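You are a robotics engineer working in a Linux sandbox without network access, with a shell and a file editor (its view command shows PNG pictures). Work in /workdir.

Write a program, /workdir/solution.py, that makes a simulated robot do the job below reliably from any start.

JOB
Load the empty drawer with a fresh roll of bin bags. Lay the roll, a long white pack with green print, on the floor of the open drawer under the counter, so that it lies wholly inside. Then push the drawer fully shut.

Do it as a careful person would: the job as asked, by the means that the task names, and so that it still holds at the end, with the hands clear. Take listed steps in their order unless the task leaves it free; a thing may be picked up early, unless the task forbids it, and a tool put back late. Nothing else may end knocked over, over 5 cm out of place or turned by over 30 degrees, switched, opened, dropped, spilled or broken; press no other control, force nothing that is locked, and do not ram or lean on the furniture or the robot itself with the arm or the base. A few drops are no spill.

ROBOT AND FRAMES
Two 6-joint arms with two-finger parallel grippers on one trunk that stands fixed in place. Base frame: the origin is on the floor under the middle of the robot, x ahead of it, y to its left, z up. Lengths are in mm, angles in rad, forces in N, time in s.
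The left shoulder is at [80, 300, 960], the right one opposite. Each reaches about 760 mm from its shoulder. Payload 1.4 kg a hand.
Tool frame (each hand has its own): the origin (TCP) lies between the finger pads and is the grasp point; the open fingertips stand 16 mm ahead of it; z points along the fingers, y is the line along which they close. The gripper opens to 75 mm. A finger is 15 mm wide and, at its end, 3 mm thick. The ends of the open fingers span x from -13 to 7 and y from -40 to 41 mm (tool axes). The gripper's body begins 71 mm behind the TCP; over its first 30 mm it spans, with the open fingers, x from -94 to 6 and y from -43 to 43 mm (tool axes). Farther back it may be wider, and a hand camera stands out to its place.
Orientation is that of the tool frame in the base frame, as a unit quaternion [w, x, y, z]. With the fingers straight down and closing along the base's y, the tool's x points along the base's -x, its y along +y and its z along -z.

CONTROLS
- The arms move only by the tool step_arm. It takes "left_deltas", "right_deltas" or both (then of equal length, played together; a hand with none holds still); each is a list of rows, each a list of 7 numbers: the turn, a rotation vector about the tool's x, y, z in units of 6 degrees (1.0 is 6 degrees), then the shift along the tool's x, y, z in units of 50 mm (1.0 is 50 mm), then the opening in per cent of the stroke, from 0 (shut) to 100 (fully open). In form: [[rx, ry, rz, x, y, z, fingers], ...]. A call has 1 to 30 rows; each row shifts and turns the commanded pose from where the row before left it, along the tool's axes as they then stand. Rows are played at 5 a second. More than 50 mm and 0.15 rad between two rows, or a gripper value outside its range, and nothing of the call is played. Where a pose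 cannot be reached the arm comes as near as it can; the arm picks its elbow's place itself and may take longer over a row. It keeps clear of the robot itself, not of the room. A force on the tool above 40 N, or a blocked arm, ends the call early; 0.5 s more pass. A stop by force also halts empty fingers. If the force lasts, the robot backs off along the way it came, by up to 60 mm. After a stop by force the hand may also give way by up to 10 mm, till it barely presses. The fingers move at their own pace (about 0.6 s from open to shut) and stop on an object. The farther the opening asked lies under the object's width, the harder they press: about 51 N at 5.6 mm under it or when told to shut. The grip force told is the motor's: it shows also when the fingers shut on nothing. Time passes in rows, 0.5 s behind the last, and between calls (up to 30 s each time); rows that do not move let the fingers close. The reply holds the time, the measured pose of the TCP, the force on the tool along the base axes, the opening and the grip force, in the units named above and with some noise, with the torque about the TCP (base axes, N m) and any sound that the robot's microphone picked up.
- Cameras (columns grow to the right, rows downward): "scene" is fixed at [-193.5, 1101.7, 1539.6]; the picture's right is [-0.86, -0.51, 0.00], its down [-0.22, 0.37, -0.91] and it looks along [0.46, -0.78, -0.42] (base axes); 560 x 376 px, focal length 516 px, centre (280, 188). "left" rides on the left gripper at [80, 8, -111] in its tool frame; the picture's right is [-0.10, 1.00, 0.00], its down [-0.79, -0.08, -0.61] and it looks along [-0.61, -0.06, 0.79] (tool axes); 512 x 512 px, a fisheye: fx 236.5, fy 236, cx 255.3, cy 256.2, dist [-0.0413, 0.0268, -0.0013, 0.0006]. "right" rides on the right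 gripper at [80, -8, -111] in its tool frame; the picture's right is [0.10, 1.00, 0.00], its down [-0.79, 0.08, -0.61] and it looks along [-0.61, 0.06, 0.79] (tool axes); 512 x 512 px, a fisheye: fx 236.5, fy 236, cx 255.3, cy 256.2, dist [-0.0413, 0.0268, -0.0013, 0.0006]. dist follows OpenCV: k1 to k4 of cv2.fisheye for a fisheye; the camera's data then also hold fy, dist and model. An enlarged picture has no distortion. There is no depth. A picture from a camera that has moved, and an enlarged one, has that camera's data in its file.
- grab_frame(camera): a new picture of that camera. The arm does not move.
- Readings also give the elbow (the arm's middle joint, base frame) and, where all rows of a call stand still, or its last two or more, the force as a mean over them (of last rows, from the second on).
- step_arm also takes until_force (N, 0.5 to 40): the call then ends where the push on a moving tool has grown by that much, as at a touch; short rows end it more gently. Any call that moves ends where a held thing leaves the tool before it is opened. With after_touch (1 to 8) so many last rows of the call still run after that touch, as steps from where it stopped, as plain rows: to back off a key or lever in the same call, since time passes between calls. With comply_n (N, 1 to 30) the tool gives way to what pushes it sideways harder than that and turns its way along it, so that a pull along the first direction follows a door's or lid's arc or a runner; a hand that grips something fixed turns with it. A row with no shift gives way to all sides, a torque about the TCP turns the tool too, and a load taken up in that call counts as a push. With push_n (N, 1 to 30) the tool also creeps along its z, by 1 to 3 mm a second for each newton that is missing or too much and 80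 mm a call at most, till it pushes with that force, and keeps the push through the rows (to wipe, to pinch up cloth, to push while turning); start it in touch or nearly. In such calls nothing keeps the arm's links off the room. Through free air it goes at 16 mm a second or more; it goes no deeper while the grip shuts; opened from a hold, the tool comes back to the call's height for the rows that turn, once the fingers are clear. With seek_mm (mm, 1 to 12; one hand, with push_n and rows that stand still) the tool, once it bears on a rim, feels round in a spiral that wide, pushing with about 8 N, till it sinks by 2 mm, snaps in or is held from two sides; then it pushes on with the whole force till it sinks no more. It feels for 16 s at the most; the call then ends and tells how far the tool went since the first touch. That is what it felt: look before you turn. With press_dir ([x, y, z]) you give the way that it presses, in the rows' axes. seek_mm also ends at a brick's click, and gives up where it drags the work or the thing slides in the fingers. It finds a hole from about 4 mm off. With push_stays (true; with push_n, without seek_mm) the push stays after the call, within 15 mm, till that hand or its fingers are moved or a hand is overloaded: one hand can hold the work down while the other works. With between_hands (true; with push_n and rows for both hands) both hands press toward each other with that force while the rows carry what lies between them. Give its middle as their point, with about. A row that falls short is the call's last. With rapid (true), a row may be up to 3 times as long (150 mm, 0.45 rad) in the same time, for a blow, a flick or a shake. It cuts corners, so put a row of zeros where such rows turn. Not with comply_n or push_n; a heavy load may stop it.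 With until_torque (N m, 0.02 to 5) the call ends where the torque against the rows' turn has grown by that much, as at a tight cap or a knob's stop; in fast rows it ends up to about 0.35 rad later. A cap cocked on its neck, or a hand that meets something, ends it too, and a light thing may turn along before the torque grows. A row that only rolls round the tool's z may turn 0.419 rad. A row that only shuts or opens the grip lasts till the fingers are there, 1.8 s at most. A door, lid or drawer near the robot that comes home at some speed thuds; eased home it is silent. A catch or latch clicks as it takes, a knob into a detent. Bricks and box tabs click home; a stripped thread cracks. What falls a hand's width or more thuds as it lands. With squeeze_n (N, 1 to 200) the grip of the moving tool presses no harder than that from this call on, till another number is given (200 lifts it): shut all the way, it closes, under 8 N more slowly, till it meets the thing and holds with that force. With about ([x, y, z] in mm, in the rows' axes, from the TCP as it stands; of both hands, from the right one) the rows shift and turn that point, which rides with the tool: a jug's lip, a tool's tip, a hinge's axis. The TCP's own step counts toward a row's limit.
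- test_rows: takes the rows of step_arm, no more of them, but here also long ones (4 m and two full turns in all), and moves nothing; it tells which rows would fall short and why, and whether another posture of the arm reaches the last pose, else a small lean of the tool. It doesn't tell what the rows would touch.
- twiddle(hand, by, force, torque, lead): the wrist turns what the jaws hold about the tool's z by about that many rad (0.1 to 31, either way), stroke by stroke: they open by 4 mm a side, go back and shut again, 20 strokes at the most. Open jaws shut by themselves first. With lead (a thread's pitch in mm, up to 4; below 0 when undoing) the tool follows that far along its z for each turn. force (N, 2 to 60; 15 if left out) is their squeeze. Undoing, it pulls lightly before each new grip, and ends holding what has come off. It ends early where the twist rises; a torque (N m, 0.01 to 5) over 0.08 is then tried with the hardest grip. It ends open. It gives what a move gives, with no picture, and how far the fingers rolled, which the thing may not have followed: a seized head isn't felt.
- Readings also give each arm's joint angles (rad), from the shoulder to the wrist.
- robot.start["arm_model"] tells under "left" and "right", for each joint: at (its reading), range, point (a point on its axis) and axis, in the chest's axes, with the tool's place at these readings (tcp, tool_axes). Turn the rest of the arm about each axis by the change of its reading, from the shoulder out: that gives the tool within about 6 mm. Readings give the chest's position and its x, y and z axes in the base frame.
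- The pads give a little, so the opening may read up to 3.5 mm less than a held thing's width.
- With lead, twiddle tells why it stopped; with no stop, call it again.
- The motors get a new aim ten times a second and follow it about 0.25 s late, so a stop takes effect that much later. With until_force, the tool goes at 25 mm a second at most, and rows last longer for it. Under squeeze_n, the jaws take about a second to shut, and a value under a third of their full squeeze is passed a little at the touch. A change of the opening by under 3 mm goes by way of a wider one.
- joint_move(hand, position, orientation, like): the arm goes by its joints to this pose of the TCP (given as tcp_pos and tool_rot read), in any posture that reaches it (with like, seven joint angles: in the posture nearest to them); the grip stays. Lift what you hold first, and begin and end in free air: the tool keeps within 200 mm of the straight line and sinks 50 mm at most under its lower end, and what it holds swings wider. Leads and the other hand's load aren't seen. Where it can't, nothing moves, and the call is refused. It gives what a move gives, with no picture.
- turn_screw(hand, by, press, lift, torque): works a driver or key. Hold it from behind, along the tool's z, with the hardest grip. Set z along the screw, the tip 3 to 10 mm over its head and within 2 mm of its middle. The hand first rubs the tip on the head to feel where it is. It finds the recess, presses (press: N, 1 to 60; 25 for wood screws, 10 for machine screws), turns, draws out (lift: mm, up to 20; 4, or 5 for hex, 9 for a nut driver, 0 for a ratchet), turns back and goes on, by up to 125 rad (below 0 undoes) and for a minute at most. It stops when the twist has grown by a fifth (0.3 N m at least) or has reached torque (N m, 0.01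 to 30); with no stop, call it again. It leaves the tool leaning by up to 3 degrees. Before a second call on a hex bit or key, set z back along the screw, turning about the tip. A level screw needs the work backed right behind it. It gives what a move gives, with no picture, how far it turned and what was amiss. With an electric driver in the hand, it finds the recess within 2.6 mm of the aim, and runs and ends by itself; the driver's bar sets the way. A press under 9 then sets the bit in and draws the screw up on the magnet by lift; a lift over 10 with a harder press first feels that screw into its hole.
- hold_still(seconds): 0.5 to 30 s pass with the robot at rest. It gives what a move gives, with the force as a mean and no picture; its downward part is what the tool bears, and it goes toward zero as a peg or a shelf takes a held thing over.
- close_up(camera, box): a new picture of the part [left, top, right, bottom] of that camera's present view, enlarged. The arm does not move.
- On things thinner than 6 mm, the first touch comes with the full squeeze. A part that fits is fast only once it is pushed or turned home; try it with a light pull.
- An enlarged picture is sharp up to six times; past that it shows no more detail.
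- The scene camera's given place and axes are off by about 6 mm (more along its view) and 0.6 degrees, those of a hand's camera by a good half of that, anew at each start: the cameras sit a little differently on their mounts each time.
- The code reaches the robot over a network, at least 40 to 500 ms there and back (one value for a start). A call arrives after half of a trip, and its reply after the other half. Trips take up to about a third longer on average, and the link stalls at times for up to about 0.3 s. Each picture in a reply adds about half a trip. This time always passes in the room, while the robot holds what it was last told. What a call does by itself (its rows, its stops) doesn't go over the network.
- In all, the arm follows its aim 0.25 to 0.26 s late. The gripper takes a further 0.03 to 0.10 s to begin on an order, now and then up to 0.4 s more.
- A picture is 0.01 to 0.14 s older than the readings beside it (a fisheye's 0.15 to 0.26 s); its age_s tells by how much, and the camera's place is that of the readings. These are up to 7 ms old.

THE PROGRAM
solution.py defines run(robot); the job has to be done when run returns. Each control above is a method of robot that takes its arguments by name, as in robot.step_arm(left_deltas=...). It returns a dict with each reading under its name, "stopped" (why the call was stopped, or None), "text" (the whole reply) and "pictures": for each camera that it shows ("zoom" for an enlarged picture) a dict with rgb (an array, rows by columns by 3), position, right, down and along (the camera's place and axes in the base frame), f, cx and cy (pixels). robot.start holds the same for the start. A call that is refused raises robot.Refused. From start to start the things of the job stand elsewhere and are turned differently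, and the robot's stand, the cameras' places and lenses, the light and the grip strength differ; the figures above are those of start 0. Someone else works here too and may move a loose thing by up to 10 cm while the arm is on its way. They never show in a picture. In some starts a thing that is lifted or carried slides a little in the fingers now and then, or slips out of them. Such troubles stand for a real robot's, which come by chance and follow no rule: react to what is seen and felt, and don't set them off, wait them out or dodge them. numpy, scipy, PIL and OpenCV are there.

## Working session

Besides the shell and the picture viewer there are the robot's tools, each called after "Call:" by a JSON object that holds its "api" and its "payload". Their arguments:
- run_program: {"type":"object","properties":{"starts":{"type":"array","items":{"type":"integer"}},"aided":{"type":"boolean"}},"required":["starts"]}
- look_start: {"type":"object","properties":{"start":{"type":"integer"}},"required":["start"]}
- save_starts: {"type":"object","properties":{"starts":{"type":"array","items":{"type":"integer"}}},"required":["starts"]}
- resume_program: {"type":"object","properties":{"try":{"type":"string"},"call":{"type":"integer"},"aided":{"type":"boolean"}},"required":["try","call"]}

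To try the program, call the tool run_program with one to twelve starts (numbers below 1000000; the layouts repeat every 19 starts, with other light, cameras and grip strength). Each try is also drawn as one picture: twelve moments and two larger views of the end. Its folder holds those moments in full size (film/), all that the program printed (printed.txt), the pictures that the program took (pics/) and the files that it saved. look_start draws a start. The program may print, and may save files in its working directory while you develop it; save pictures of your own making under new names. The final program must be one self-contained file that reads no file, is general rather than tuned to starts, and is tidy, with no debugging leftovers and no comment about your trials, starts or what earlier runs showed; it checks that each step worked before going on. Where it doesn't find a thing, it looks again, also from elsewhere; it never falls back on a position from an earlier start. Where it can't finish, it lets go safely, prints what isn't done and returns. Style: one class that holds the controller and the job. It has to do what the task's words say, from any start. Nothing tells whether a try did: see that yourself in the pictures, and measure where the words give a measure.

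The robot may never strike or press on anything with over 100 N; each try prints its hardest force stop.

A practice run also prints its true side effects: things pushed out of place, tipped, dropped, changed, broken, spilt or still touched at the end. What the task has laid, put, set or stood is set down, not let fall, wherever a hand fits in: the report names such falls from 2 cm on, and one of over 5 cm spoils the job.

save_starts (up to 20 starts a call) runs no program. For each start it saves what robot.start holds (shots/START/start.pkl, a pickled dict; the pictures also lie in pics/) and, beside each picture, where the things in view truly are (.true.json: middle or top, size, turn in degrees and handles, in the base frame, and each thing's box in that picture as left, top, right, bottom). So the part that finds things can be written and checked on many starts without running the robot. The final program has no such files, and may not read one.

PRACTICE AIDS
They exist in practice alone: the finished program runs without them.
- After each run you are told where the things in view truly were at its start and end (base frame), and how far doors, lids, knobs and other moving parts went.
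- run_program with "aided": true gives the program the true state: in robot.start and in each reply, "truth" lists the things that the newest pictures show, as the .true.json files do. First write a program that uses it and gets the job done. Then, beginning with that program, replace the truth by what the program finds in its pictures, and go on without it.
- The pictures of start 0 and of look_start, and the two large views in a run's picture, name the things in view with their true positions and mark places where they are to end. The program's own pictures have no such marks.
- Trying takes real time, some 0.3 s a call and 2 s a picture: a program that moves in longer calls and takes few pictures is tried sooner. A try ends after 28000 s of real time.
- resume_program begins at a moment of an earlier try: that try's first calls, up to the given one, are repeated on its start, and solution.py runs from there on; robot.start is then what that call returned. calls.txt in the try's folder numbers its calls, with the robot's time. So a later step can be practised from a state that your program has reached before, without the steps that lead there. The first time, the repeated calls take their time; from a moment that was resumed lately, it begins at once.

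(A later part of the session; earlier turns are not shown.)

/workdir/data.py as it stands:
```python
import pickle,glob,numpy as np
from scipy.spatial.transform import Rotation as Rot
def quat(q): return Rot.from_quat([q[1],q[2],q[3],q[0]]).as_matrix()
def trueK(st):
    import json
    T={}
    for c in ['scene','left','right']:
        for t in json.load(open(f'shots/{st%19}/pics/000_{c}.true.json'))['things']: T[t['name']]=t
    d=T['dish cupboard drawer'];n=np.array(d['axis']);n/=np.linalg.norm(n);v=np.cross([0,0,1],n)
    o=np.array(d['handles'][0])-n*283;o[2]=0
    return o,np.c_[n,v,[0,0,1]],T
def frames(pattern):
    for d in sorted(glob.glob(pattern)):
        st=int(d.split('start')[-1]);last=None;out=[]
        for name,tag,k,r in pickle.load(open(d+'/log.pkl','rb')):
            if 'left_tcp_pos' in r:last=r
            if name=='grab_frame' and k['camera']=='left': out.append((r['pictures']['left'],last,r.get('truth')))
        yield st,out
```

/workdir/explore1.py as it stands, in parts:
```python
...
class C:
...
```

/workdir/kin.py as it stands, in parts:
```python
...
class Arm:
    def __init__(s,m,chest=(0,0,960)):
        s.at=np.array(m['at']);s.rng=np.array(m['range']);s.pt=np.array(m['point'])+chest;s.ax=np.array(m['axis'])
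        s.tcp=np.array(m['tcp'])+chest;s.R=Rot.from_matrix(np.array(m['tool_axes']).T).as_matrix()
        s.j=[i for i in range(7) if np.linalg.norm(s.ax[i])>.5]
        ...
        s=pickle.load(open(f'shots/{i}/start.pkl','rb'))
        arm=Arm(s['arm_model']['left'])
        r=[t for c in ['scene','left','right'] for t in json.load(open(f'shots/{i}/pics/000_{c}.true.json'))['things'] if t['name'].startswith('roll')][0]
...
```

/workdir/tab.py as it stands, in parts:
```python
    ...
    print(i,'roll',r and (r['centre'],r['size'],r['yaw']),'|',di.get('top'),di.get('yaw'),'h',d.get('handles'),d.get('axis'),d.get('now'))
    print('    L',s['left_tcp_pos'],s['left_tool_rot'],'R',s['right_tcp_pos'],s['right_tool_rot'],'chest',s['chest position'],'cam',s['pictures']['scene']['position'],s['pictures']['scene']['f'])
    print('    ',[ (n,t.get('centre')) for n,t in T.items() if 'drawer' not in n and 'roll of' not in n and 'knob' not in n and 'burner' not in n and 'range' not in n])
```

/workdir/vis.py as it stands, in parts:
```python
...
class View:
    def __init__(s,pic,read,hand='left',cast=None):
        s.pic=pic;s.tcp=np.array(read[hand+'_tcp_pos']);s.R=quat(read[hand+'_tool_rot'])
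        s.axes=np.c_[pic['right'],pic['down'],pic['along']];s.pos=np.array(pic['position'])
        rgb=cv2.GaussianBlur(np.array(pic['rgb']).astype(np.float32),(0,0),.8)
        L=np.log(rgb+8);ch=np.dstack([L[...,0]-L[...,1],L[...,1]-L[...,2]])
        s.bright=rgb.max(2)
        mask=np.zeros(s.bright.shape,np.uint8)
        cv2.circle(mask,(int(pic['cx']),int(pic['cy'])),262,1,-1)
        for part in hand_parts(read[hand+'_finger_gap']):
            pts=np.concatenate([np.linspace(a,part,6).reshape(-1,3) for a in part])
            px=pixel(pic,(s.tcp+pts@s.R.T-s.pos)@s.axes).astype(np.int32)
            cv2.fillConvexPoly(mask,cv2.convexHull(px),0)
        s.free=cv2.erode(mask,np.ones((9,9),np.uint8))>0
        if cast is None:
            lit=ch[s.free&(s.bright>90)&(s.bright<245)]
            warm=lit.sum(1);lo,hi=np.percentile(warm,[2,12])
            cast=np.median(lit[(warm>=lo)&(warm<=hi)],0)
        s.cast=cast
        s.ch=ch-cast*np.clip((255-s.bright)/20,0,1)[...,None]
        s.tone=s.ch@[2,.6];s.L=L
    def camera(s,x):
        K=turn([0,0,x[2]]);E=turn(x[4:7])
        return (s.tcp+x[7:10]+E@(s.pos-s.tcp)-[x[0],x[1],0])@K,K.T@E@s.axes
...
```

```bash
cd /workdir; cat > job.py <<'E'
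"""Lay the roll of bin bags in the open drawer, then push the drawer shut.

A box model of the counter and the drawer is fitted to every picture of the hand camera. The fit
tells where the furniture stands, how far the drawer is out and by how much the hand's readings
are off. Poses are planned in the counter frame: u points out of the counter's front edge, v runs
along that edge from the drawer's middle, z is the height over the floor. Lengths are in mm.
"""
from itertools import product
from types import SimpleNamespace

import cv2
import numpy as np
from scipy.ndimage import uniform_filter1d
from scipy.optimize import least_squares
from scipy.spatial.transform import Rotation

OUT, ALONG, UP = np.eye(3)
FINGERS_DOWN = np.diag([-1.0, 1.0, -1.0])
OPEN, SHUT = 75.0, 0.0
FINGERTIP = np.array([-3.0, 0.0, 16.0])

COUNTER_TOP = 910.0
DRAWER_FLOOR = 768.0
DRAWER_HALF_WIDTH = 235.0
FRONT_FACE = -36.0          # u of the shut drawer's outer face
FRONT_WALL = -65.0          # u of the shut drawer's inner front wall
ROLL_HALF_LENGTH = 95.0
ROLL_RADIUS = 26.0

# Tone of a surface: how warm its colour is beside white.
WHITE, ROOM, WARM, UNKNOWN = 0.0, 0.48, 1.0, np.nan

# The estimate: the counter frame's x, y and heading in the base frame, how far the drawer is out,
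# and the turn (tool axes) and shift (base axes) from the hand's read pose to its true one.
HEADING, SLIDE, TWIST, SHIFT = 2, 3, slice(4, 7), slice(7, 10)
FIRST_DOUBT = np.array([60, 60, 0.2, 40, 0.05, 0.05, 0.05, 4, 4, 4])


def turn(vector):
    """Rotation matrices of rotation vectors."""
    vector = np.asarray(vector, float)
    return Rotation.from_rotvec(vector.reshape(-1, 3)).as_matrix().reshape(vector.shape + (3,))


def turn_about(axis, angle):
    """Rotation matrices about one axis."""
    return turn(np.asarray(angle, float)[..., None] * axis)


def turn_vector(matrix):
    """Rotation vectors of rotation matrices."""
    return Rotation.from_matrix(matrix.reshape(-1, 3, 3)).as_rotvec().reshape(matrix.shape[:-1])


def unit(vector):
    return vector / (np.linalg.norm(vector, axis=-1, keepdims=True) + 1e-12)


def grid(*ranges):
    """All combinations of the ranges' values, as one array for each range."""
    return [axis.ravel().astype(float) for axis in np.meshgrid(*ranges, indexing="ij")]


def shortfall(value, wanted):
    """A cost that grows as a value falls below what is wanted."""
    return np.clip(1 - value / wanted, 0, None) ** 2


def furniture(slide):
    """Boxes (tone, low corner, high corner): the counter, the drawer's five parts, the rest."""
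    back = slide + FRONT_WALL + 12
    return [
        (WARM, (-620, -302, 880), (0, 305, COUNTER_TOP)),
        (WARM, (back, -277, 735), (slide + FRONT_FACE, 277, 872)),
        (WHITE, (-500, -247, 745), (back, 247, DRAWER_FLOOR)),
        (WHITE, (-500, -247, 745), (back, -DRAWER_HALF_WIDTH, 842)),
        (WHITE, (-500, DRAWER_HALF_WIDTH, 745), (back, 247, 842)),
        (WHITE, (back - 12, -247, 745), (back, 247, 842)),
        (WHITE, (-620, -1065, 0), (-2, -302, 908)),                  # range
        (UNKNOWN, (0, -1040, 720), (65, -330, 790)),                 # oven handle
        (UNKNOWN, (-600, -305, 0), (FRONT_FACE, 300, 732)),          # cupboard
        (UNKNOWN, (-600, -305, 0), (-53, -250, 880)),
        (UNKNOWN, (-600, 250, 0), (-53, 305, 880)),
    ]


def obstacles(slide):
    """Low and high corners of all that the arm keeps clear of."""
    boxes = [box[1:] for box in furniture(slide)] + [
        ((slide + FRONT_FACE, -100, 797), (slide + 10, 100, 811)),   # drawer handle
        ((0, -1040, 825), (32, -355, 888)),                          # knobs
        ((-600, -1030, 900), (-35, -350, 957)),                      # grates
        ((-620, 310, 0), (1500, 400, 2500)),                         # wall
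    ]
    return np.array(boxes, float).transpose(1, 0, 2)


def box_distance(points, low, high):
    """Distance from each point to the nearest box."""
    outside = np.maximum(low - points[..., None, :], points[..., None, :] - high)
    return np.linalg.norm(np.clip(outside, 0, None), axis=-1).min(-1)


def first_hit(boxes, eye, rays):
    """Tone and distance of what each ray meets first."""
    tones, low, high = (np.array(column, float) for column in zip(*boxes))
    scale = 1 / np.where(np.abs(rays) < 1e-9, 1e-9, rays)[:, None]
    to_low, to_high = (low - eye) * scale, (high - eye) * scale
    enter, leave = np.minimum(to_low, to_high).max(2), np.maximum(to_low, to_high).min(2)
    distance = np.where((enter < leave) & (enter > 0), enter, np.inf)
    nearest = distance.min(1)
    return np.where(np.isfinite(nearest), tones[distance.argmin(1)], ROOM), nearest


def to_pixels(picture, rays):
    """Where rays, given in the camera's axes, fall in a fisheye picture."""
    radius = np.hypot(rays[..., 0], rays[..., 1]) + 1e-9
    angle = np.arctan2(radius, rays[..., 2])
    scale = angle * np.polyval([*picture["dist"][::-1], 1], angle ** 2) / radius
    return np.stack([picture["cx"] + picture["f"] * scale * rays[..., 0],
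                     picture["cy"] + picture["fy"] * scale * rays[..., 1]], -1)


def to_rays(picture, pixels):
    """Unit rays, in the camera's axes, through pixels of a fisheye picture."""
    flat = (pixels - [picture["cx"], picture["cy"]]) / [picture["f"], picture["fy"]]
    angles = np.linspace(0, 1.6, 200)
    radii = angles * np.polyval([*picture["dist"][::-1], 1], angles ** 2)
    angle = np.interp(np.linalg.norm(flat, axis=-1), radii, angles)[:, None]
    return np.hstack([unit(flat) * np.sin(angle), np.cos(angle)])


def sample(image, pixels):
    """The image's values at an array of pixels; zero outside the image."""
    pixels = pixels.astype(np.float32)
    parts = [cv2.remap(image, pixels[first:first + 30000], None, cv2.INTER_LINEAR)
             for first in range(0, len(pixels), 30000)]
    return np.concatenate(parts)


def hand_balls(gap):
    """Balls (x, y, z, radius) that cover the hand behind its fingertips, in the tool frame."""
    half = gap / 2
    sides = [(-3, half + 6, -25, 10), (-35, half + 6, -25, 10), (-3, half + 12, -60, 11),
             (-78, half + 12, -60, 11), (-5, 34, -80, 13), (-83, 34, -80, 13)]
    middle = [(-80, 0, -95, 16), (-43, 0, -115, 33), (-43, 0, -165, 35), (40, 0, -125, 12),
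              (86, 0, -119, 26)]
    return np.array(sides + [(x, -y, z, r) for x, y, z, r in sides] + middle, float)


def hand_hulls(gap):
    """Convex point sets, in the tool frame, that cover the hand in its own camera's view."""
    half = gap / 2
    finger = np.array([(7, half, 16), (-13, half, 16), (7, half + 4, 16), (7, half, -70),
                       (7, half + 22, -62), (-90, half + 22, -62), (-90, half, -62)])
    return [finger, finger * [1, -1, 1],
            np.array(list(product((-94, 6), (-46, 46), (-66, -88))), float),
            np.array(list(product((-70, -14), (-28, 28), (-80, -170))), float)]


class DrawerLoader:
    """Controls the robot and does the job. A step that cannot be done raises RuntimeError."""

    def __init__(self, robot):
        self.robot = robot
        self.readings = robot.start
        self.hand = "left"
        self.gap = OPEN
        self.holding = False
        self.white = None
        self.estimate = None
        self.doubt = None

    # ---- readings and frames ----

    def call(self, control, **arguments):
        """Use a control that gives readings, and keep them."""
        self.readings = getattr(self.robot, control)(**arguments)
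        return self.readings

    def reading(self, name, hand=None):
        return np.array(self.readings[f"{hand or self.hand}_{name}"], float)

    def read_pose(self, hand=None):
        """The tool's pose in the base frame, as the motors tell it."""
        quaternion = np.roll(self.reading("tool_rot", hand), -1)
        return self.reading("tcp_pos", hand), Rotation.from_quat(quaternion).as_matrix()

    def to_counter(self, points, estimate=None):
        """Points of the base frame in the counter frame."""
        estimate = self.estimate if estimate is None else estimate
        return (points - [*estimate[:2], 0]) @ turn_about(UP, estimate[HEADING])

    def to_true(self, position, axes, estimate=None):
        """The true pose in the counter frame that goes with a read pose."""
        estimate = self.estimate if estimate is None else estimate
        return (self.to_counter(position + estimate[SHIFT], estimate),
                turn_about(UP, -estimate[HEADING]) @ axes @ turn(estimate[TWIST]))

    def to_read(self, position, axes):
        """The read pose that goes with a true pose in the counter frame."""
        heading = turn_about(UP, self.estimate[HEADING])
        return (position @ heading.T + [*self.estimate[:2], 0] - self.estimate[SHIFT],
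                heading @ axes @ turn(-self.estimate[TWIST]))

    def pose(self):
        return self.to_true(*self.read_pose())

    # ---- kinematics and clearance ----

    def forward(self, angles, hand=None):
        """Tool poses, joint places and joint axes for rows of joint angles."""
        model = self.robot.start["arm_model"][hand or self.hand]
        chest = np.array(self.robot.start["chest position"])
        rotation, offset = np.tile(np.eye(3), (len(angles), 1, 1)), np.zeros((len(angles), 3))
        places, directions = [], []
        for change, point, axis in zip((angles - model["at"]).T, model["point"], model["axis"]):
            point, axis = chest + point, unit(np.array(axis))
            places.append(rotation @ point + offset)
            directions.append(rotation @ axis)
            rotation = rotation @ turn_about(axis, change)
            offset = places[-1] - rotation @ point
        tool = Rotation.from_matrix(np.transpose(model["tool_axes"])).as_matrix()
        return (rotation @ (chest + model["tcp"]) + offset, rotation @ tool,
                np.stack(places, 1), np.stack(directions, 1))

    def inverse(self, positions, axes):
        """Joint angles for read poses, and their slack to the limits (below 0: out of reach)."""
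        model = self.robot.start["arm_model"][self.hand]
        low, high = np.transpose(model["range"])
        reach = positions - model["point"][0]
        angles = np.tile([0, 0.4, 0, 1.5, 0.7, np.pi / 2, 0], (len(positions), 1))
        angles[:, 0] = np.arctan2(reach[:, 1], reach[:, 0]) * model["axis"][0][2]
        for _ in range(16):
            at, at_axes, places, directions = self.forward(angles)
            miss = np.hstack([positions - at, 200 * turn_vector(axes @ at_axes.swapaxes(1, 2))])
            effect = np.dstack([np.cross(directions, at[:, None] - places), 200 * directions])
            pull = np.linalg.solve(effect.swapaxes(1, 2) @ effect + 50 * np.eye(6), miss[..., None])
            step = (effect @ pull)[..., 0]
            step /= np.maximum(1, np.abs(step).max(1, keepdims=True) / 0.5)
            angles = np.clip(angles + step, low, high)
        stretched = np.array([0, 0, 0, 0.35, 0, 0, 0])
        slack = np.minimum(angles - low - stretched, high - angles)[:, high > low].min(1)
        return angles, np.where(np.linalg.norm(miss, axis=1) < 1, slack, -1)

    def arm_balls(self, angles, gap, hand=None):
        """Centres (base frame) and radii of balls that cover the hand and the forearm."""
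        position, axes, places, directions = self.forward(angles, hand)
        if hand is None:
            position, axes = position + self.estimate[SHIFT], axes @ turn(self.estimate[TWIST])
        balls = hand_balls(gap)
        centres = position[:, None] + balls[:, :3] @ axes.swapaxes(1, 2)
        outward = unit(places[:, 5] - position - axes @ [-43, 0, -167])
        links = [places[:, 5] + 25 * outward, *np.linspace(places[:, 3], places[:, 4], 4)]
        return np.hstack([centres, np.stack(links, 1)]), np.r_[balls[:, 3], np.full(5, 42)]

    def clearance(self, angles, gap, slide=None):
        """The arm's least distance, its fingertips aside, to the room and the rest of the robot."""
        centres, radii = self.arm_balls(angles, gap)
        slide = self.estimate[SLIDE] if slide is None else slide
        room = box_distance(self.to_counter(centres), *obstacles(slide))
        trunk = box_distance(centres, np.array([[-100, -435, 800], [-100, -80, 0]]),
                             np.array([[155, 435, 866], [60, 80, 1700]]))
        idle = "right" if self.hand == "left" else "left"
        others, sizes = self.arm_balls(self.reading("joint angles", idle)[None], OPEN, idle)
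        other_arm = (np.linalg.norm(centres[:, :, None] - others, axis=-1) - sizes).min(-1)
        return (np.minimum(room, np.minimum(trunk, other_arm) - 15) - radii).min(1)

    def assess(self, positions, axes, gap, slide=None):
        """Joint slack and clearance of true poses."""
        angles, slack = self.inverse(*self.to_read(positions, axes))
        clear = np.full(len(slack), -1.0)
        if (slack > 0).any():
            clear[slack > 0] = self.clearance(angles[slack > 0], gap, slide)
        return slack, clear
E
cat > t3.py <<'E'
from job import *
from data import *
import time
np.set_printoptions(suppress=True,precision=2,linewidth=200)
class Rb: pass
def make(st):
    r=Rb();r.start=pickle.load(open(f'shots/{st}/start.pkl','rb'))
    j=DrawerLoader(r);o,K,T=trueK(st)
    j.estimate=np.r_[o[:2],np.arctan2(K[1,0],K[0,0]),280,np.zeros(6)]
    return j,T
if __name__=='__main__':
  for st in [0,1,2,3,5,9,11,12,13,15,17]:
    j,T=make(st);t=time.time()
    v,z,az,lean,roll=grid([-230,-180,-130,150],[775],np.radians(np.arange(-75,76,15)),np.radians([20,35,50,60,70,80]),np.radians(np.arange(-120,121,30)))
    R=turn_about(UP,np.pi+az)@turn_about(ALONG,-lean)@FINGERS_DOWN@turn_about(UP,roll)
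    S=[];C=[]
    for slide,du in [(280,30),(280,0),(140,0),(0,0)]:
        p=np.c_[np.full(len(v),slide+FRONT_FACE+du),v,z]-R@FINGERTIP
        s,c=j.assess(p,R,0,slide);S.append(s);C.append(c)
    S=np.array(S);C=np.array(C);G=np.minimum(S*100,C)
    def show(g):
        b=g.argmax();return '%5.1f v%4d az%4d lean%3d roll%4d n>15:%3d'%(g[b],v[b],*np.degrees([az[b],lean[b],roll[b]]).round(),(g>15).sum())
    print(st,'const',show(G.min(0)),'| start',show(G[:2].min(0)),'| end',show(G[3]),'%.1f'%(time.time()-t))
E
python3 t3.py
```

```text
0 const  12.8 v-180 az   0 lean 50 roll 120 n>15:  0 | start  13.6 v-180 az   0 lean 50 roll 120 n>15:  0 | end  29.5 v-180 az   0 lean 80 roll 120 n>15: 47 1.3
1 const  10.7 v 150 az -30 lean 80 roll 120 n>15:  0 | start  10.7 v 150 az -30 lean 80 roll 120 n>15:  0 | end  26.8 v-180 az   0 lean 70 roll 120 n>15: 39 1.2
2 const  28.0 v 150 az -15 lean 80 roll  90 n>15: 10 | start  28.9 v 150 az -15 lean 80 roll 120 n>15: 30 | end  28.0 v 150 az -15 lean 80 roll  90 n>15: 56 1.3
3 const  12.8 v-180 az   0 lean 50 roll 120 n>15:  0 | start  12.9 v-180 az   0 lean 50 roll 120 n>15:  0 | end  29.5 v-180 az   0 lean 80 roll 120 n>15: 47 1.2
5 const  12.4 v 150 az -30 lean 80 roll 120 n>15:  0 | start  13.4 v 150 az -30 lean 80 roll 120 n>15:  0 | end  28.0 v 150 az -15 lean 80 roll  90 n>15: 35 1.2
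9 const  12.8 v-180 az   0 lean 50 roll 120 n>15:  0 | start  18.4 v-180 az  30 lean 60 roll-120 n>15:  1 | end  27.4 v-180 az  15 lean 80 roll -60 n>15: 39 1.2
11 const  26.8 v-180 az   0 lean 70 roll 120 n>15: 11 | start  26.8 v-180 az   0 lean 70 roll 120 n>15: 37 | end  27.4 v-230 az  15 lean 80 roll -60 n>15: 63 1.3
12 const  22.9 v-180 az   0 lean 60 roll 120 n>15:  1 | start  22.9 v-180 az   0 lean 60 roll 120 n>15: 10 | end  27.4 v-180 az   0 lean 80 roll 120 n>15: 52 1.2
13 const  26.3 v-180 az -15 lean 70 roll 120 n>15:  7 | start  26.3 v-180 az -15 lean 70 roll 120 n>15: 57 | end  27.8 v-230 az   0 lean 80 roll 120 n>15: 42 1.2
15 const  -0.8 v 150 az -45 lean 80 roll 120 n>15:  0 | start  -0.3 v-180 az  15 lean 35 roll 120 n>15:  0 | end  29.2 v-180 az   0 lean 80 roll 120 n>15: 34 1.2
17 const  12.8 v-180 az   0 lean 50 roll 120 n>15:  0 | start  13.6 v-180 az   0 lean 50 roll 120 n>15:  0 | end  28.0 v-230 az   0 lean 80 roll 120 n>15: 41 1.3
```

```bash
cd /workdir; cat > t4.py <<'E'
from t3 import *
for st in [0,1,2,3,5,9,10,11,12,13,15,17]:
    j,T=make(st);t=time.time()
    spots=np.array([(-220,780),(-160,780),(160,780),(-220,845),(-140,845),(-60,845),(20,845),(100,845)])
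    k,az,lean,roll=grid(range(len(spots)),np.radians(np.arange(-60,61,20)),np.radians([10,25,40,55,70,80]),np.radians(np.arange(-150,181,30)))
    v,z=spots[k.astype(int)].T
    R=turn_about(UP,np.pi+az)@turn_about(ALONG,-lean)@FINGERS_DOWN@turn_about(UP,roll)
    S=[];C=[]
    for slide,du in [(280,25),(280,0),(130,0),(130,25),(0,0)]:
        p=np.c_[np.full(len(v),slide+FRONT_FACE+du),v,z]-R@FINGERTIP
        s,c=j.assess(p,R,0,slide);S.append(s);C.append(c)
    S=np.array(S);C=np.array(C);G=np.minimum(S*100,C)
    def show(g):
        b=g.argmax();return '%5.1f v%4d z%3d az%4d lean%3d roll%4d n>15:%3d'%(g[b],v[b],z[b],*np.degrees([az[b],lean[b],roll[b]]).round(),(g>15).sum())
    print(st,'const',show(G.min(0)),'| first',show(G[:3].min(0)),'| second',show(G[2:].min(0)),'%.1f'%(time.time()-t))
E
python3 t4.py
```

```text
0 const  19.4 v-160 z780 az   0 lean 55 roll 120 n>15:  2 | first  24.3 v -60 z845 az -20 lean 70 roll  90 n>15: 53 | second  26.8 v-220 z780 az   0 lean 70 roll 120 n>15: 15 3.0
1 const  16.9 v-160 z780 az  20 lean 55 roll 150 n>15:  1 | first  22.7 v  20 z845 az -20 lean 70 roll  30 n>15: 44 | second  24.0 v-220 z780 az   0 lean 70 roll 120 n>15: 13 2.7
2 const  24.9 v 160 z780 az -20 lean 80 roll  60 n>15:  9 | first  26.8 v 100 z845 az   0 lean 70 roll 120 n>15:151 | second  24.9 v 160 z780 az -20 lean 80 roll  60 n>15: 16 3.0
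3 const  16.9 v-220 z780 az  20 lean 55 roll 150 n>15:  1 | first  19.8 v-140 z845 az -20 lean 55 roll 120 n>15:  7 | second  26.8 v-220 z780 az   0 lean 70 roll 120 n>15: 15 2.4
5 const  12.0 v  20 z845 az -20 lean 80 roll  90 n>15:  0 | first  24.3 v  20 z845 az -20 lean 70 roll  90 n>15: 32 | second  23.5 v-220 z780 az  20 lean 70 roll 150 n>15: 14 2.7
9 const  19.4 v-160 z780 az   0 lean 55 roll 120 n>15:  4 | first  24.3 v  20 z845 az -20 lean 70 roll  90 n>15:102 | second  26.8 v-220 z780 az   0 lean 70 roll 120 n>15: 22 2.5
10 const  12.0 v  20 z845 az -20 lean 80 roll  90 n>15:  0 | first  24.3 v  20 z845 az -20 lean 70 roll  90 n>15: 32 | second  23.5 v-220 z780 az  20 lean 70 roll 150 n>15: 14 2.7
11 const  23.9 v-220 z780 az   0 lean 70 roll 120 n>15: 11 | first  26.8 v-220 z845 az   0 lean 70 roll 120 n>15:168 | second  26.4 v-220 z780 az   0 lean 70 roll 120 n>15: 23 2.4
12 const  22.1 v-160 z780 az   0 lean 70 roll 120 n>15:  5 | first  27.5 v-160 z780 az   0 lean 70 roll 150 n>15:120 | second  26.8 v-220 z780 az   0 lean 70 roll 120 n>15: 26 2.4
13 const  24.3 v-160 z780 az -20 lean 70 roll  90 n>15:  8 | first  25.6 v-220 z780 az -20 lean 70 roll 120 n>15:105 | second  27.5 v-160 z780 az   0 lean 70 roll 150 n>15: 19 2.3
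15 const   1.7 v  20 z845 az -20 lean 80 roll 120 n>15:  0 | first  18.4 v -60 z845 az -20 lean 55 roll  90 n>15: 12 | second  27.5 v-160 z780 az   0 lean 70 roll 150 n>15: 12 2.5
17 const   8.6 v-160 z780 az   0 lean 55 roll 120 n>15:  0 | first  23.5 v -60 z845 az -20 lean 70 roll  60 n>15: 29 | second  27.5 v-160 z780 az   0 lean 70 roll 150 n>15: 22 2.3
```

```bash
cd /workdir; python3 - <<'E'
s=open('job.py').read()
s=s.replace('''    """Balls (x, y, z, radius) that cover the hand behind its fingertips, in the tool frame."""
    half = gap / 2
    sides = [(-3, half + 6, -25, 10),''','''    """Balls (x, y, z, radius) that cover the hand, in the tool frame; the fingertips come first."""
    half = gap / 2
    tips = [(-3, half, 8, 10), (-3, -half, 8, 10)]
    sides = [(-3, half + 6, -25, 10),''')
s=s.replace("return np.array(sides + [","return np.array(tips + sides + [")
s=s.replace('''    def clearance(self, angles, gap, slide=None):
        """The arm's least distance, its fingertips aside, to the room and the rest of the robot."""
        centres, radii = self.arm_balls(angles, gap)
        slide = self.estimate[SLIDE] if slide is None else slide
        room = box_distance(self.to_counter(centres), *obstacles(slide))
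''','''    def clearance(self, angles, gap, slide=None, at_work=True):
        """The arm's least distance to the room and to the rest of the robot.

        At work the fingertips may touch things; on the way they also keep above the counter's.
        """
        centres, radii = self.arm_balls(angles, gap)
        if at_work:
            centres, radii = centres[:, 2:], radii[2:]
        slide = self.estimate[SLIDE] if slide is None else slide
        room = box_distance(self.to_counter(centres), *obstacles(slide, not at_work))
''')
s=s.replace("def obstacles(slide):","def obstacles(slide, loose_things):")
s=s.replace('''    ]
    return np.array(boxes, float).transpose''','''    ]
    if loose_things:
        boxes.append(((-620, -302, COUNTER_TOP), (-15, 305, COUNTER_TOP + 2 * ROLL_RADIUS)))
    return np.array(boxes, float).transpose''')
s=s.replace('''        self.holding = False
''','''''')
s+='''
    # ---- motion ----

    def follow(self, positions, axes, **options):
        """Play rows through read poses, from where the tool is; tell why they stopped, if so."""
        for first in range(0, len(positions), 30):
            at, at_axes = self.read_pose()
            rows = []
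            for position, attitude in zip(positions[first:first + 30], axes[first:first + 30]):
                twist = turn_vector(at_axes.T @ attitude)
                shift = at_axes.T @ (position - at)
                twist *= min(1, 0.14 / (np.linalg.norm(twist) + 1e-9))
                shift *= min(1, 48 / (np.linalg.norm(shift) + 1e-9))
                rows.append([*(np.degrees(twist) / 6), *(shift / 50), 100 * self.gap / OPEN])
                at, at_axes = at + at_axes @ shift, at_axes @ turn(twist)
            rows = np.array(rows).tolist()
            stopped = self.call("step_arm", **{f"{self.hand}_deltas": rows}, **options)["stopped"]
            if stopped:
                return stopped
        return None

    def glide_read(self, position, axes, step=20.0, **options):
        """Go straight to a read pose, by about one step a row, with a soft start and end."""
        at, at_axes = self.read_pose()
        twist = turn_vector(at_axes.T @ axes)
        count = int(max(np.linalg.norm(position - at) / step, np.linalg.norm(twist) / 0.07)) + 2
        shares = np.linspace(0, 1, count + 1)[1:, None]
        shares -= 0.1 * np.sin(2 * np.pi * shares)
        return self.follow(at + shares * (position - at), at_axes @ turn(shares * twist), **options)

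    def glide(self, position, axes, step=20.0, **options):
        """Go straight to a true pose."""
        return self.glide_read(*self.to_read(position, axes), step, **options)

    def settle(self, position, axes):
        """Take up what the soft joints left of the way to a true pose."""
        for _ in range(2):
            if np.linalg.norm(self.pose()[0] - position) > 2.5:
                self.glide(position, axes)

    def swing(self, *waypoints):
        """Go by the joints through rows of joint angles."""
        for angles in waypoints:
            start = self.reading("joint angles")
            count = int(np.abs(angles - start).max() / 0.055) + 2
            positions, axes = self.forward(np.linspace(start, angles, count + 1)[1:])[:2]
            stopped = self.follow(positions, axes)
            if stopped:
                return stopped
        return None

    def travel(self, position, axes):
        """Go through free air to a true pose, on a short way that keeps clear; tell if it did."""
        for _ in range(3):
            start = self.reading("joint angles")
            goal, slack = self.inverse(*self.to_read(position[None], axes[None]))
            if slack[0] < 0:
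                return False
            way = self.plan_way(start, goal[0])
            if way is None:
                return False
            self.swing(*way)
            if np.linalg.norm(self.pose()[0] - position) < 15:
                self.settle(position, axes)
                return True
        return False

    def plan_way(self, start, goal):
        """Waypoints between two rows of joint angles, or None where no way is clear."""
        def least_clearance(ways):
            legs = np.linspace(ways[:, :-1], ways[:, 1:], 14, axis=2)
            clear = self.clearance(legs.reshape(-1, 7), self.gap, at_work=False)
            return clear.reshape(len(ways), -1).min(1)

        wanted = min(35, self.clearance(np.array([start, goal]), self.gap, at_work=False).min() - 3)
        if least_clearance(np.array([[start, goal]]))[0] >= wanted:
            return [goal]
        low, high = np.transpose(self.robot.start["arm_model"][self.hand]["range"])
        margin = np.minimum(0.1, (high - low) / 2)
        random = np.random.default_rng(0)
        best = np.linspace(start, goal, 4)
        for spread in (0.4, 0.3, 0.2, 0.1):
            ways = np.tile(best, (120, 1, 1))
            ways[1:, 1:3] += random.normal(0, spread, (119, 2, 7)) * random.random((119, 1, 1))
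            ways[:, 1:3] = np.clip(ways[:, 1:3], low + margin, high - margin)
            clear = least_clearance(ways)
            length = np.linalg.norm(np.diff(ways, axis=1), axis=2).sum(1)
            choice = np.argmin(length + 0.3 * np.clip(wanted - clear, 0, None))
            best, best_clear = ways[choice], clear[choice]
        return list(best[1:]) if best_clear >= min(wanted - 4, 12) else None

    def set_fingers(self, gap):
        self.gap = gap
        self.call("step_arm", **{f"{self.hand}_deltas": [[0] * 6 + [100 * gap / OPEN]] * 5})

    def grips_roll(self):
        return self.gap == SHUT and 1.2 * ROLL_RADIUS < self.reading("finger_gap") < 2.4 * ROLL_RADIUS

    # ---- seeing the furniture ----

    def take_view(self):
        """A new picture of the hand camera, with the maps that are read from it."""
        self.call("hold_still", seconds=0.5)
        picture = self.robot.grab_frame(camera=self.hand)["pictures"][self.hand]
        position, axes = self.read_pose()
        camera_axes = np.column_stack([picture["right"], picture["down"], picture["along"]])
        view = SimpleNamespace(picture=picture, position=position, axes=axes,
                               eye=axes.T @ (picture["position"] - position),
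                               eye_axes=axes.T @ camera_axes)

        rgb = cv2.GaussianBlur(np.asarray(picture["rgb"], np.float32), (0, 0), 0.8)
        free = np.zeros(rgb.shape[:2], np.uint8)
        cv2.circle(free, (round(picture["cx"]), round(picture["cy"])), round(1.1 * picture["f"]), 1, -1)
        for hull in hand_hulls(self.reading("finger_gap")):
            points = np.linspace(hull[:, None], hull[None], 6).reshape(-1, 3)
            pixels = to_pixels(picture, (points - view.eye) @ view.eye_axes)
            cv2.fillConvexPoly(free, cv2.convexHull(pixels.astype(np.int32)), 0)
        view.free = cv2.erode(free, np.ones((9, 9), np.uint8)).astype(np.float32)

        view.logs = np.log(rgb + 8)
        brightness = rgb.max(2)
        chroma = -np.diff(view.logs, axis=2)
        if self.white is None:
            lit = chroma[(view.free > 0) & (brightness > 60) & (brightness < 245)]
            warmth = lit.sum(1)
            low, high = np.percentile(warmth, [2, 12])
            self.white = np.median(lit[(warmth >= low) & (warmth <= high)], 0)
        chroma -= self.white * np.clip((255 - brightness) / 20, 0, 1)[..., None]
        red, yellow = chroma[..., 0], chroma[..., 1]
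        view.tone = 2 * red + 0.6 * yellow
        view.green = (red < -0.04) & (yellow - red > 0.16) & (view.free > 0)
        view.colour = np.dstack([red, yellow, 0.6 * view.logs.mean(2)])
        return view

    def camera(self, view, estimate=None):
        """The camera's true place and axes in the counter frame."""
        position, axes = self.to_true(view.position, view.axes, estimate)
        return position + axes @ view.eye, axes @ view.eye_axes

    def project(self, view, points, estimate=None):
        eye, axes = self.camera(view, estimate)
        return to_pixels(view.picture, (points - eye) @ axes)

    def outline(self, view, estimate):
        """The points of the counter's and the drawer's edges at which the tone should change."""
        boxes = furniture(estimate[SLIDE])
        points, tangents, sliding = [], [], []
        for index, (_, low, high) in enumerate(boxes[:6]):
            for axis, ends in product(range(3), product((low, high), repeat=2)):
                run = np.arange(low[axis] + 8, high[axis] - 4, 12.0)
                edge = np.zeros((len(run), 3))
                edge[:, axis] = run
                for other, end in zip(np.delete(range(3), axis), ends):
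                    edge[:, other] = end[other]
                points += list(edge)
                tangents += [np.eye(3)[axis]] * len(run)
                sliding += [index > 0] * len(run)
        points, tangents, sliding = np.array(points), np.array(tangents), np.array(sliding)

        eye, axes = self.camera(view, estimate)
        rays, distance = unit(points - eye), np.linalg.norm(points - eye, axis=1)
        across = unit(np.cross(rays, tangents))
        ahead, ahead_distance = first_hit(boxes, eye, rays + 0.002 * across)
        behind, behind_distance = first_hit(boxes, eye, rays - 0.002 * across)
        pixels = self.project(view, points, estimate)
        tangent = self.project(view, points + tangents, estimate) - pixels
        normals = unit(tangent[:, ::-1] * [1, -1])
        side = self.project(view, points + across, estimate) - pixels
        normals *= np.sign((side * normals).sum(1))[:, None]
        keep = ((np.abs(ahead - behind) > 0.1) & (points[:, 0] > -450)
                & (np.abs(np.minimum(ahead_distance, behind_distance) - distance) < 10)
                & (sample(view.free, pixels[:, None])[:, 0] > 0.99))
        return SimpleNamespace(points=points[keep], sliding=sliding[keep], pixels=pixels[keep],
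                               normals=normals[keep], ahead=ahead[keep], behind=behind[keep])

    @staticmethod
    def match_edges(view, edges, reach):
        """How many pixels along its normal each edge point is seen, and whether it is seen."""
        offsets = np.arange(-reach - 5, reach + 5.1, 0.5)
        lines = edges.pixels[:, None] + offsets[:, None] * edges.normals[:, None]
        share = (sample(view.tone, lines) - edges.behind[:, None]) / (edges.ahead - edges.behind)[:, None]
        share = uniform_filter1d(np.clip(share, 0, 1), 9, axis=1)
        free = uniform_filter1d(sample(view.free, lines), 13, axis=1)[:, 10:-10] > 0.99
        rise = np.clip(share[:, 16:-4] - share[:, 4:-16], 0, 1) * free
        logs = sample(view.logs, lines)
        strength = rise ** 2 * (np.linalg.norm(logs[:, 11:-9] - logs[:, 9:-11], axis=2) + 0.02)
        offsets = offsets[10:-10]
        best = (strength * (1 - 0.4 * (offsets / reach) ** 2)).argmax(1)[:, None]
        peak = np.take_along_axis(strength, best, 1)
        weight = (np.abs(offsets - offsets[best]) <= 1.5) * np.clip(strength - 0.6 * peak, 0, None) + 1e-12
        return weight @ offsets / weight.sum(1), np.take_along_axis(rise, best, 1)[:, 0] > 0.4

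    def fit_furniture(self, view, prior, doubt, reaches):
        """Draw the model's edges onto those of the picture, within the doubt about the prior."""
        whiten = np.linalg.inv(np.linalg.cholesky(doubt))
        estimate = prior
        for reach in reaches:
            edges = self.outline(view, estimate)
            if len(edges.points) < 30:
                return SimpleNamespace(good=False, matched=0)
            offsets, seen = self.match_edges(view, edges, reach)
            targets = (edges.pixels * edges.normals).sum(1) + offsets
            shut_points = edges.points - np.outer(edges.sliding, estimate[SLIDE] * OUT)

            def misses(guess):
                points = shut_points + np.outer(edges.sliding, guess[SLIDE] * OUT)
                return ((self.project(view, points, guess) * edges.normals).sum(1) - targets)[seen]

            def residuals(guess):
                miss = misses(guess) / max(1, reach / 5)
                return np.r_[0.3 * np.sign(miss) * np.sqrt(np.log1p(miss ** 2)), whiten @ (guess - prior)]

            solution = least_squares(residuals, estimate, x_scale=np.sqrt(np.diag(doubt)),
                                     method="lm", max_nfev=200)
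            estimate = solution.x
        matched = np.abs(misses(estimate)) < 2
        return SimpleNamespace(estimate=estimate, doubt=np.linalg.inv(solution.jac.T @ solution.jac),
                               matched=matched.sum(), on_drawer=edges.sliding[seen][matched].sum(),
                               good=matched.sum() > max(25, 0.45 * len(seen)))

    def search_furniture(self, view):
        """Find the counter and the drawer in a view without a guess; tell whether they are there."""
        patches = [(WARM, 1.0, (-25, -90, -180, -300), np.linspace(-275, 275, 7), COUNTER_TOP),
                   (WHITE, 1.5, (25, 80, 135), np.linspace(-200, 200, 6), 840),
                   (WHITE, 1.0, (-20, -90, -180, -300), (-330, -420), COUNTER_TOP),
                   (ROOM, 1.0, (-90, -20, 60, 140), (350,), 880)]
        tones, weights, *points = np.hstack([grid([tone], [weight], us, vs, [z])
                                             for tone, weight, us, vs, z in patches])
        points = np.column_stack(points)
        tone = cv2.GaussianBlur(view.tone, (0, 0), 3)
        eye, eye_axes = view.position + view.axes @ view.eye, view.axes @ view.eye_axes
        x, y = grid(np.arange(-390, 751, 30), np.arange(-750, 751, 30))
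        origins = np.column_stack([x + eye[0], y + eye[1], 0 * x])
        guesses = []
        for heading in np.radians(np.arange(0, 360, 6)):
            placed = origins[:, None] + points @ turn_about(UP, heading).T
            pixels = to_pixels(view.picture, ((placed - eye) @ eye_axes).astype(np.float32))
            agreement = 1 - np.clip(np.abs(sample(tone, pixels) - tones) / 0.2, 0, 2)
            score = (agreement * sample(view.free, pixels)) @ weights
            guesses.append((score.max(), *origins[score.argmax(), :2], heading))

        fits = []
        slides = np.arange(140.0, 480, 8)
        u, v = grid([-30, 0, 25], np.linspace(-220, 220, 12))
        for _, *place in sorted(guesses, reverse=True)[:4]:
            guess = np.r_[place, np.zeros(7)]
            front = np.column_stack([u + FRONT_FACE - 8, v, np.full(len(u), 865)])
            pixels = self.project(view, front + slides[:, None, None] * OUT, guess)
            agreement = -np.abs(sample(view.tone, pixels) - np.choose(np.sign(u).astype(int) + 1, (WHITE, WARM, ROOM)))
            guess[SLIDE] = slides[np.argmax(((agreement + 0.4) * sample(view.free, pixels)).sum(1))]
            fits.append(self.fit_furniture(view, guess, np.diag(FIRST_DOUBT ** 2), (28, 20, 14, 8, 5, 4)))
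        best = max(fits, key=lambda fit: fit.matched)
        if not (best.good and best.matched > 90 and best.on_drawer > 30):
            return False
        self.estimate, self.doubt = best.estimate, best.doubt
        return True

    def look(self):
        """Take a view and bring the estimate up to date with it."""
        view = self.take_view()
        fading = np.r_[np.ones(7), np.full(3, 0.8)]
        drift = np.r_[0, 0, 0, 1, np.full(3, 0.012), np.full(3, 2.4)]
        prior = self.estimate * fading
        self.doubt = self.doubt * np.outer(fading, fading) + np.diag(drift ** 2)
        view.fit = self.fit_furniture(view, prior, self.doubt, (16, 10, 6, 4))
        if view.fit.good:
            self.estimate, self.doubt = view.fit.estimate, view.fit.doubt
        return view

    # ---- seeing the roll ----

    def find_roll(self, view):
        """The roll's centre and heading on the counter or in the drawer, or None."""
        eye, axes = self.camera(view)
        pixels = np.argwhere(view.green)[:, ::-1].astype(float)
        rays = to_rays(view.picture, pixels) @ axes.T
        rays = rays[rays[:, 2] < -0.1]
        found = []
        for support, low, high in ((COUNTER_TOP, (-500, -380), (25, 320)),
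                                   (DRAWER_FLOOR, (-150, -260), (self.estimate[SLIDE] - 40, 260))):
            height = support + ROLL_RADIUS
            distance = (height - eye[2]) / rays[:, 2]
            spots = eye + distance[:, None] * rays
            open_view = first_hit(furniture(self.estimate[SLIDE]), eye, rays)[1] > distance - 40
            spots = spots[open_view & (distance > 0) & ((spots[:, :2] > low) & (spots[:, :2] < high)).all(1)]
            if len(spots) >= 15:
                spots = spots[np.linspace(0, len(spots) - 1, min(len(spots), 80)).astype(int)]
                crowd = (np.linalg.norm(spots[:, None] - spots, axis=2) < 90).sum(1)
                spots = spots[np.linalg.norm(spots - spots[crowd.argmax()], axis=1) < 200]
                found.append(self.fit_roll(view, spots))
        best = max(found, key=lambda roll: roll.score, default=None)
        return best if best and best.score > 0.5 else None

    def fit_roll(self, view, spots):
        """Search around spots of green print for the roll's outline."""
        centre, heading = spots.mean(0), 0.0
        for lengthwise, crosswise, degrees in (
                (np.arange(-90, 91, 10), np.arange(-36, 37, 4), np.arange(-90, 90, 5)),
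                (np.arange(-12, 13, 2), np.arange(-5, 6, 1), np.arange(-5, 5.1, 1))):
            along, across, headings = grid(lengthwise, crosswise, heading + np.radians(degrees))
            frames = turn_about(UP, headings)
            centres = centre + along[:, None] * frames[..., 0] + across[:, None] * frames[..., 1]
            scores = self.score_rolls(view, spots, centres, frames[..., 0])
            centre, heading = centres[scores.argmax()], headings[scores.argmax()]
        return SimpleNamespace(centre=centre, axis=turn_about(UP, heading) @ OUT, score=scores.max())

    def score_rolls(self, view, spots, centres, axes):
        """How well rolls at these places explain the picture: 1 at best."""
        eye = self.camera(view)[0]
        lengthwise = ((eye - centres) * axes).sum(1, keepdims=True)
        toward = eye - centres - lengthwise * axes
        sine = np.clip(ROLL_RADIUS / np.linalg.norm(toward, axis=1, keepdims=True), 0, 0.9)
        toward, level = unit(toward), np.cross(UP, axes)
        rim, outward = [], []
        for side in (-1, 1):
            normal = side * np.sqrt(1 - sine ** 2) * np.cross(axes, toward) + sine * toward
            rim += [centres + s * axes + ROLL_RADIUS * normal for s in np.linspace(-64, 64, 9)]
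            outward += [3.5 * normal] * 9
            # Seen at a slant, the round body hides the flat far end.
            shoulder = 70 + ROLL_RADIUS * (70 - side * lengthwise) / np.maximum(eye[2] - centres[:, 2:] - ROLL_RADIUS, 10)
            end = side * np.maximum(ROLL_HALF_LENGTH, shoulder) * axes
            rim += [centres + end + s * level for s in (-14, -5, 5, 14)]
            outward += [side * 7 * axes] * 4
        rim, outward = np.stack(rim, 1), np.stack(outward, 1)
        inner, outer = self.project(view, rim - outward), self.project(view, rim + outward)
        contrast = np.linalg.norm(sample(view.colour, inner) - sample(view.colour, outer), axis=2)
        not_warm = 1 - np.clip(sample(view.tone, inner) / 0.7 - 0.3, 0, 1)
        free = np.minimum(sample(view.free, inner), sample(view.free, outer))
        edge = (free * np.tanh(contrast / 0.35) * not_warm + (1 - free) * 0.3).mean(1)

        rays = unit(spots - eye)
        normals = unit(np.cross(axes[:, None], rays))
        beside = np.abs(((centres - eye)[:, None] * normals).sum(2))
        beyond = np.abs(((spots - centres[:, None]) * axes[:, None]).sum(2))
        covered = (np.clip((ROLL_RADIUS + 4 - beside) / 4, 0, 1) * (beyond < ROLL_HALF_LENGTH + 25)).mean(1)
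        return 0.7 * edge + 0.3 * covered

    def lies_in_drawer(self, roll):
        extent = ROLL_HALF_LENGTH * np.abs(roll.axis) + ROLL_RADIUS * np.abs(roll.axis[[1, 0, 2]])
        return (roll.centre[2] < COUNTER_TOP
                and roll.centre[0] + extent[0] < self.estimate[SLIDE] + FRONT_WALL + 12
                and abs(roll.centre[1]) + extent[1] < DRAWER_HALF_WIDTH + 12)

    # ---- planning ----

    @staticmethod
    def grasp_poses(roll, grips):
        """Tool poses for grips: rows of side, lean along the roll, tilt round it, offset along it."""
        side, lean, tilt, offset = np.atleast_2d(grips).T
        heading = np.arctan2(side * roll.axis[1], side * roll.axis[0])
        upright = turn_about(UP, heading) @ FINGERS_DOWN @ turn_about(OUT, tilt)
        axes = upright @ turn_about(ALONG, -lean)
        tip = 16 * np.cos(lean) + np.maximum(7 * np.sin(lean), -13 * np.sin(lean))
        room = (ROLL_RADIUS - 2 - (OPEN / 2 + 3) * np.abs(np.sin(tilt))) / np.cos(tilt)
        depth = np.clip(room, 7, tip)
        positions = roll.centre + np.outer(offset, roll.axis) + (depth - tip)[:, None] * upright[..., 2]
        return positions, axes, room

    def plan_grip(self, roll):
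        """The most upright and central grip that the arm reaches, with a way to lay the roll down."""
        grips = np.column_stack(grid((-1, 1), np.radians(np.arange(-30, 56, 7)),
                                     np.radians(np.arange(-35, 36, 7)), (-36, -18, 0, 18, 36)))
        positions, axes, room = self.grasp_poses(roll, grips)
        slack, clear = self.assess(positions, axes, OPEN)
        keep = (slack > 0.03) & (clear > 5)
        grips, positions, axes, room, slack, clear = (
            column[keep] for column in (grips, positions, axes, room, slack, clear))
        for shift in (LIFT * UP, -STANDOFF / 2 * axes[..., 2], -STANDOFF * axes[..., 2]):
            if keep.any():
                more_slack, more_clear = self.assess(positions + shift, axes, OPEN)
                slack, clear = np.minimum(slack, more_slack), np.minimum(clear, more_clear)
        _, lean, tilt, offset = grips.T
        cost = ((lean - 0.25) ** 2 * 2 + tilt ** 2 * 2 + (offset / 35) ** 2 + 0.4 * np.clip(7 - room, 0, None)
                + 4 * shortfall(slack, 0.4) + 6 * shortfall(clear, 25))
        usable = np.flatnonzero((slack > 0.03) & (clear > 5))
        for index in usable[np.argsort(cost[usable])][:12]:
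            if self.plan_laying(roll, positions[index], axes[index]):
                return grips[index]
        raise RuntimeError("no grip on the roll is within reach")

    def plan_laying(self, roll, position, axes):
        """Where to lay the roll that the tool holds at this pose, and the pose above it, or None."""
        opening = self.estimate[SLIDE] + FRONT_WALL
        u, v, swivel, tilt = grid(np.linspace(55, opening - 55, 6), np.arange(-90, 91, 30),
                                  np.radians(np.arange(-30, 31, 15)), np.radians((-15, 0, 15)))
        swivel += (np.arctan2(roll.axis[0], roll.axis[1]) + np.pi / 2) % np.pi - np.pi / 2
        change = turn_about(UP, swivel) @ turn_about(roll.axis, tilt)
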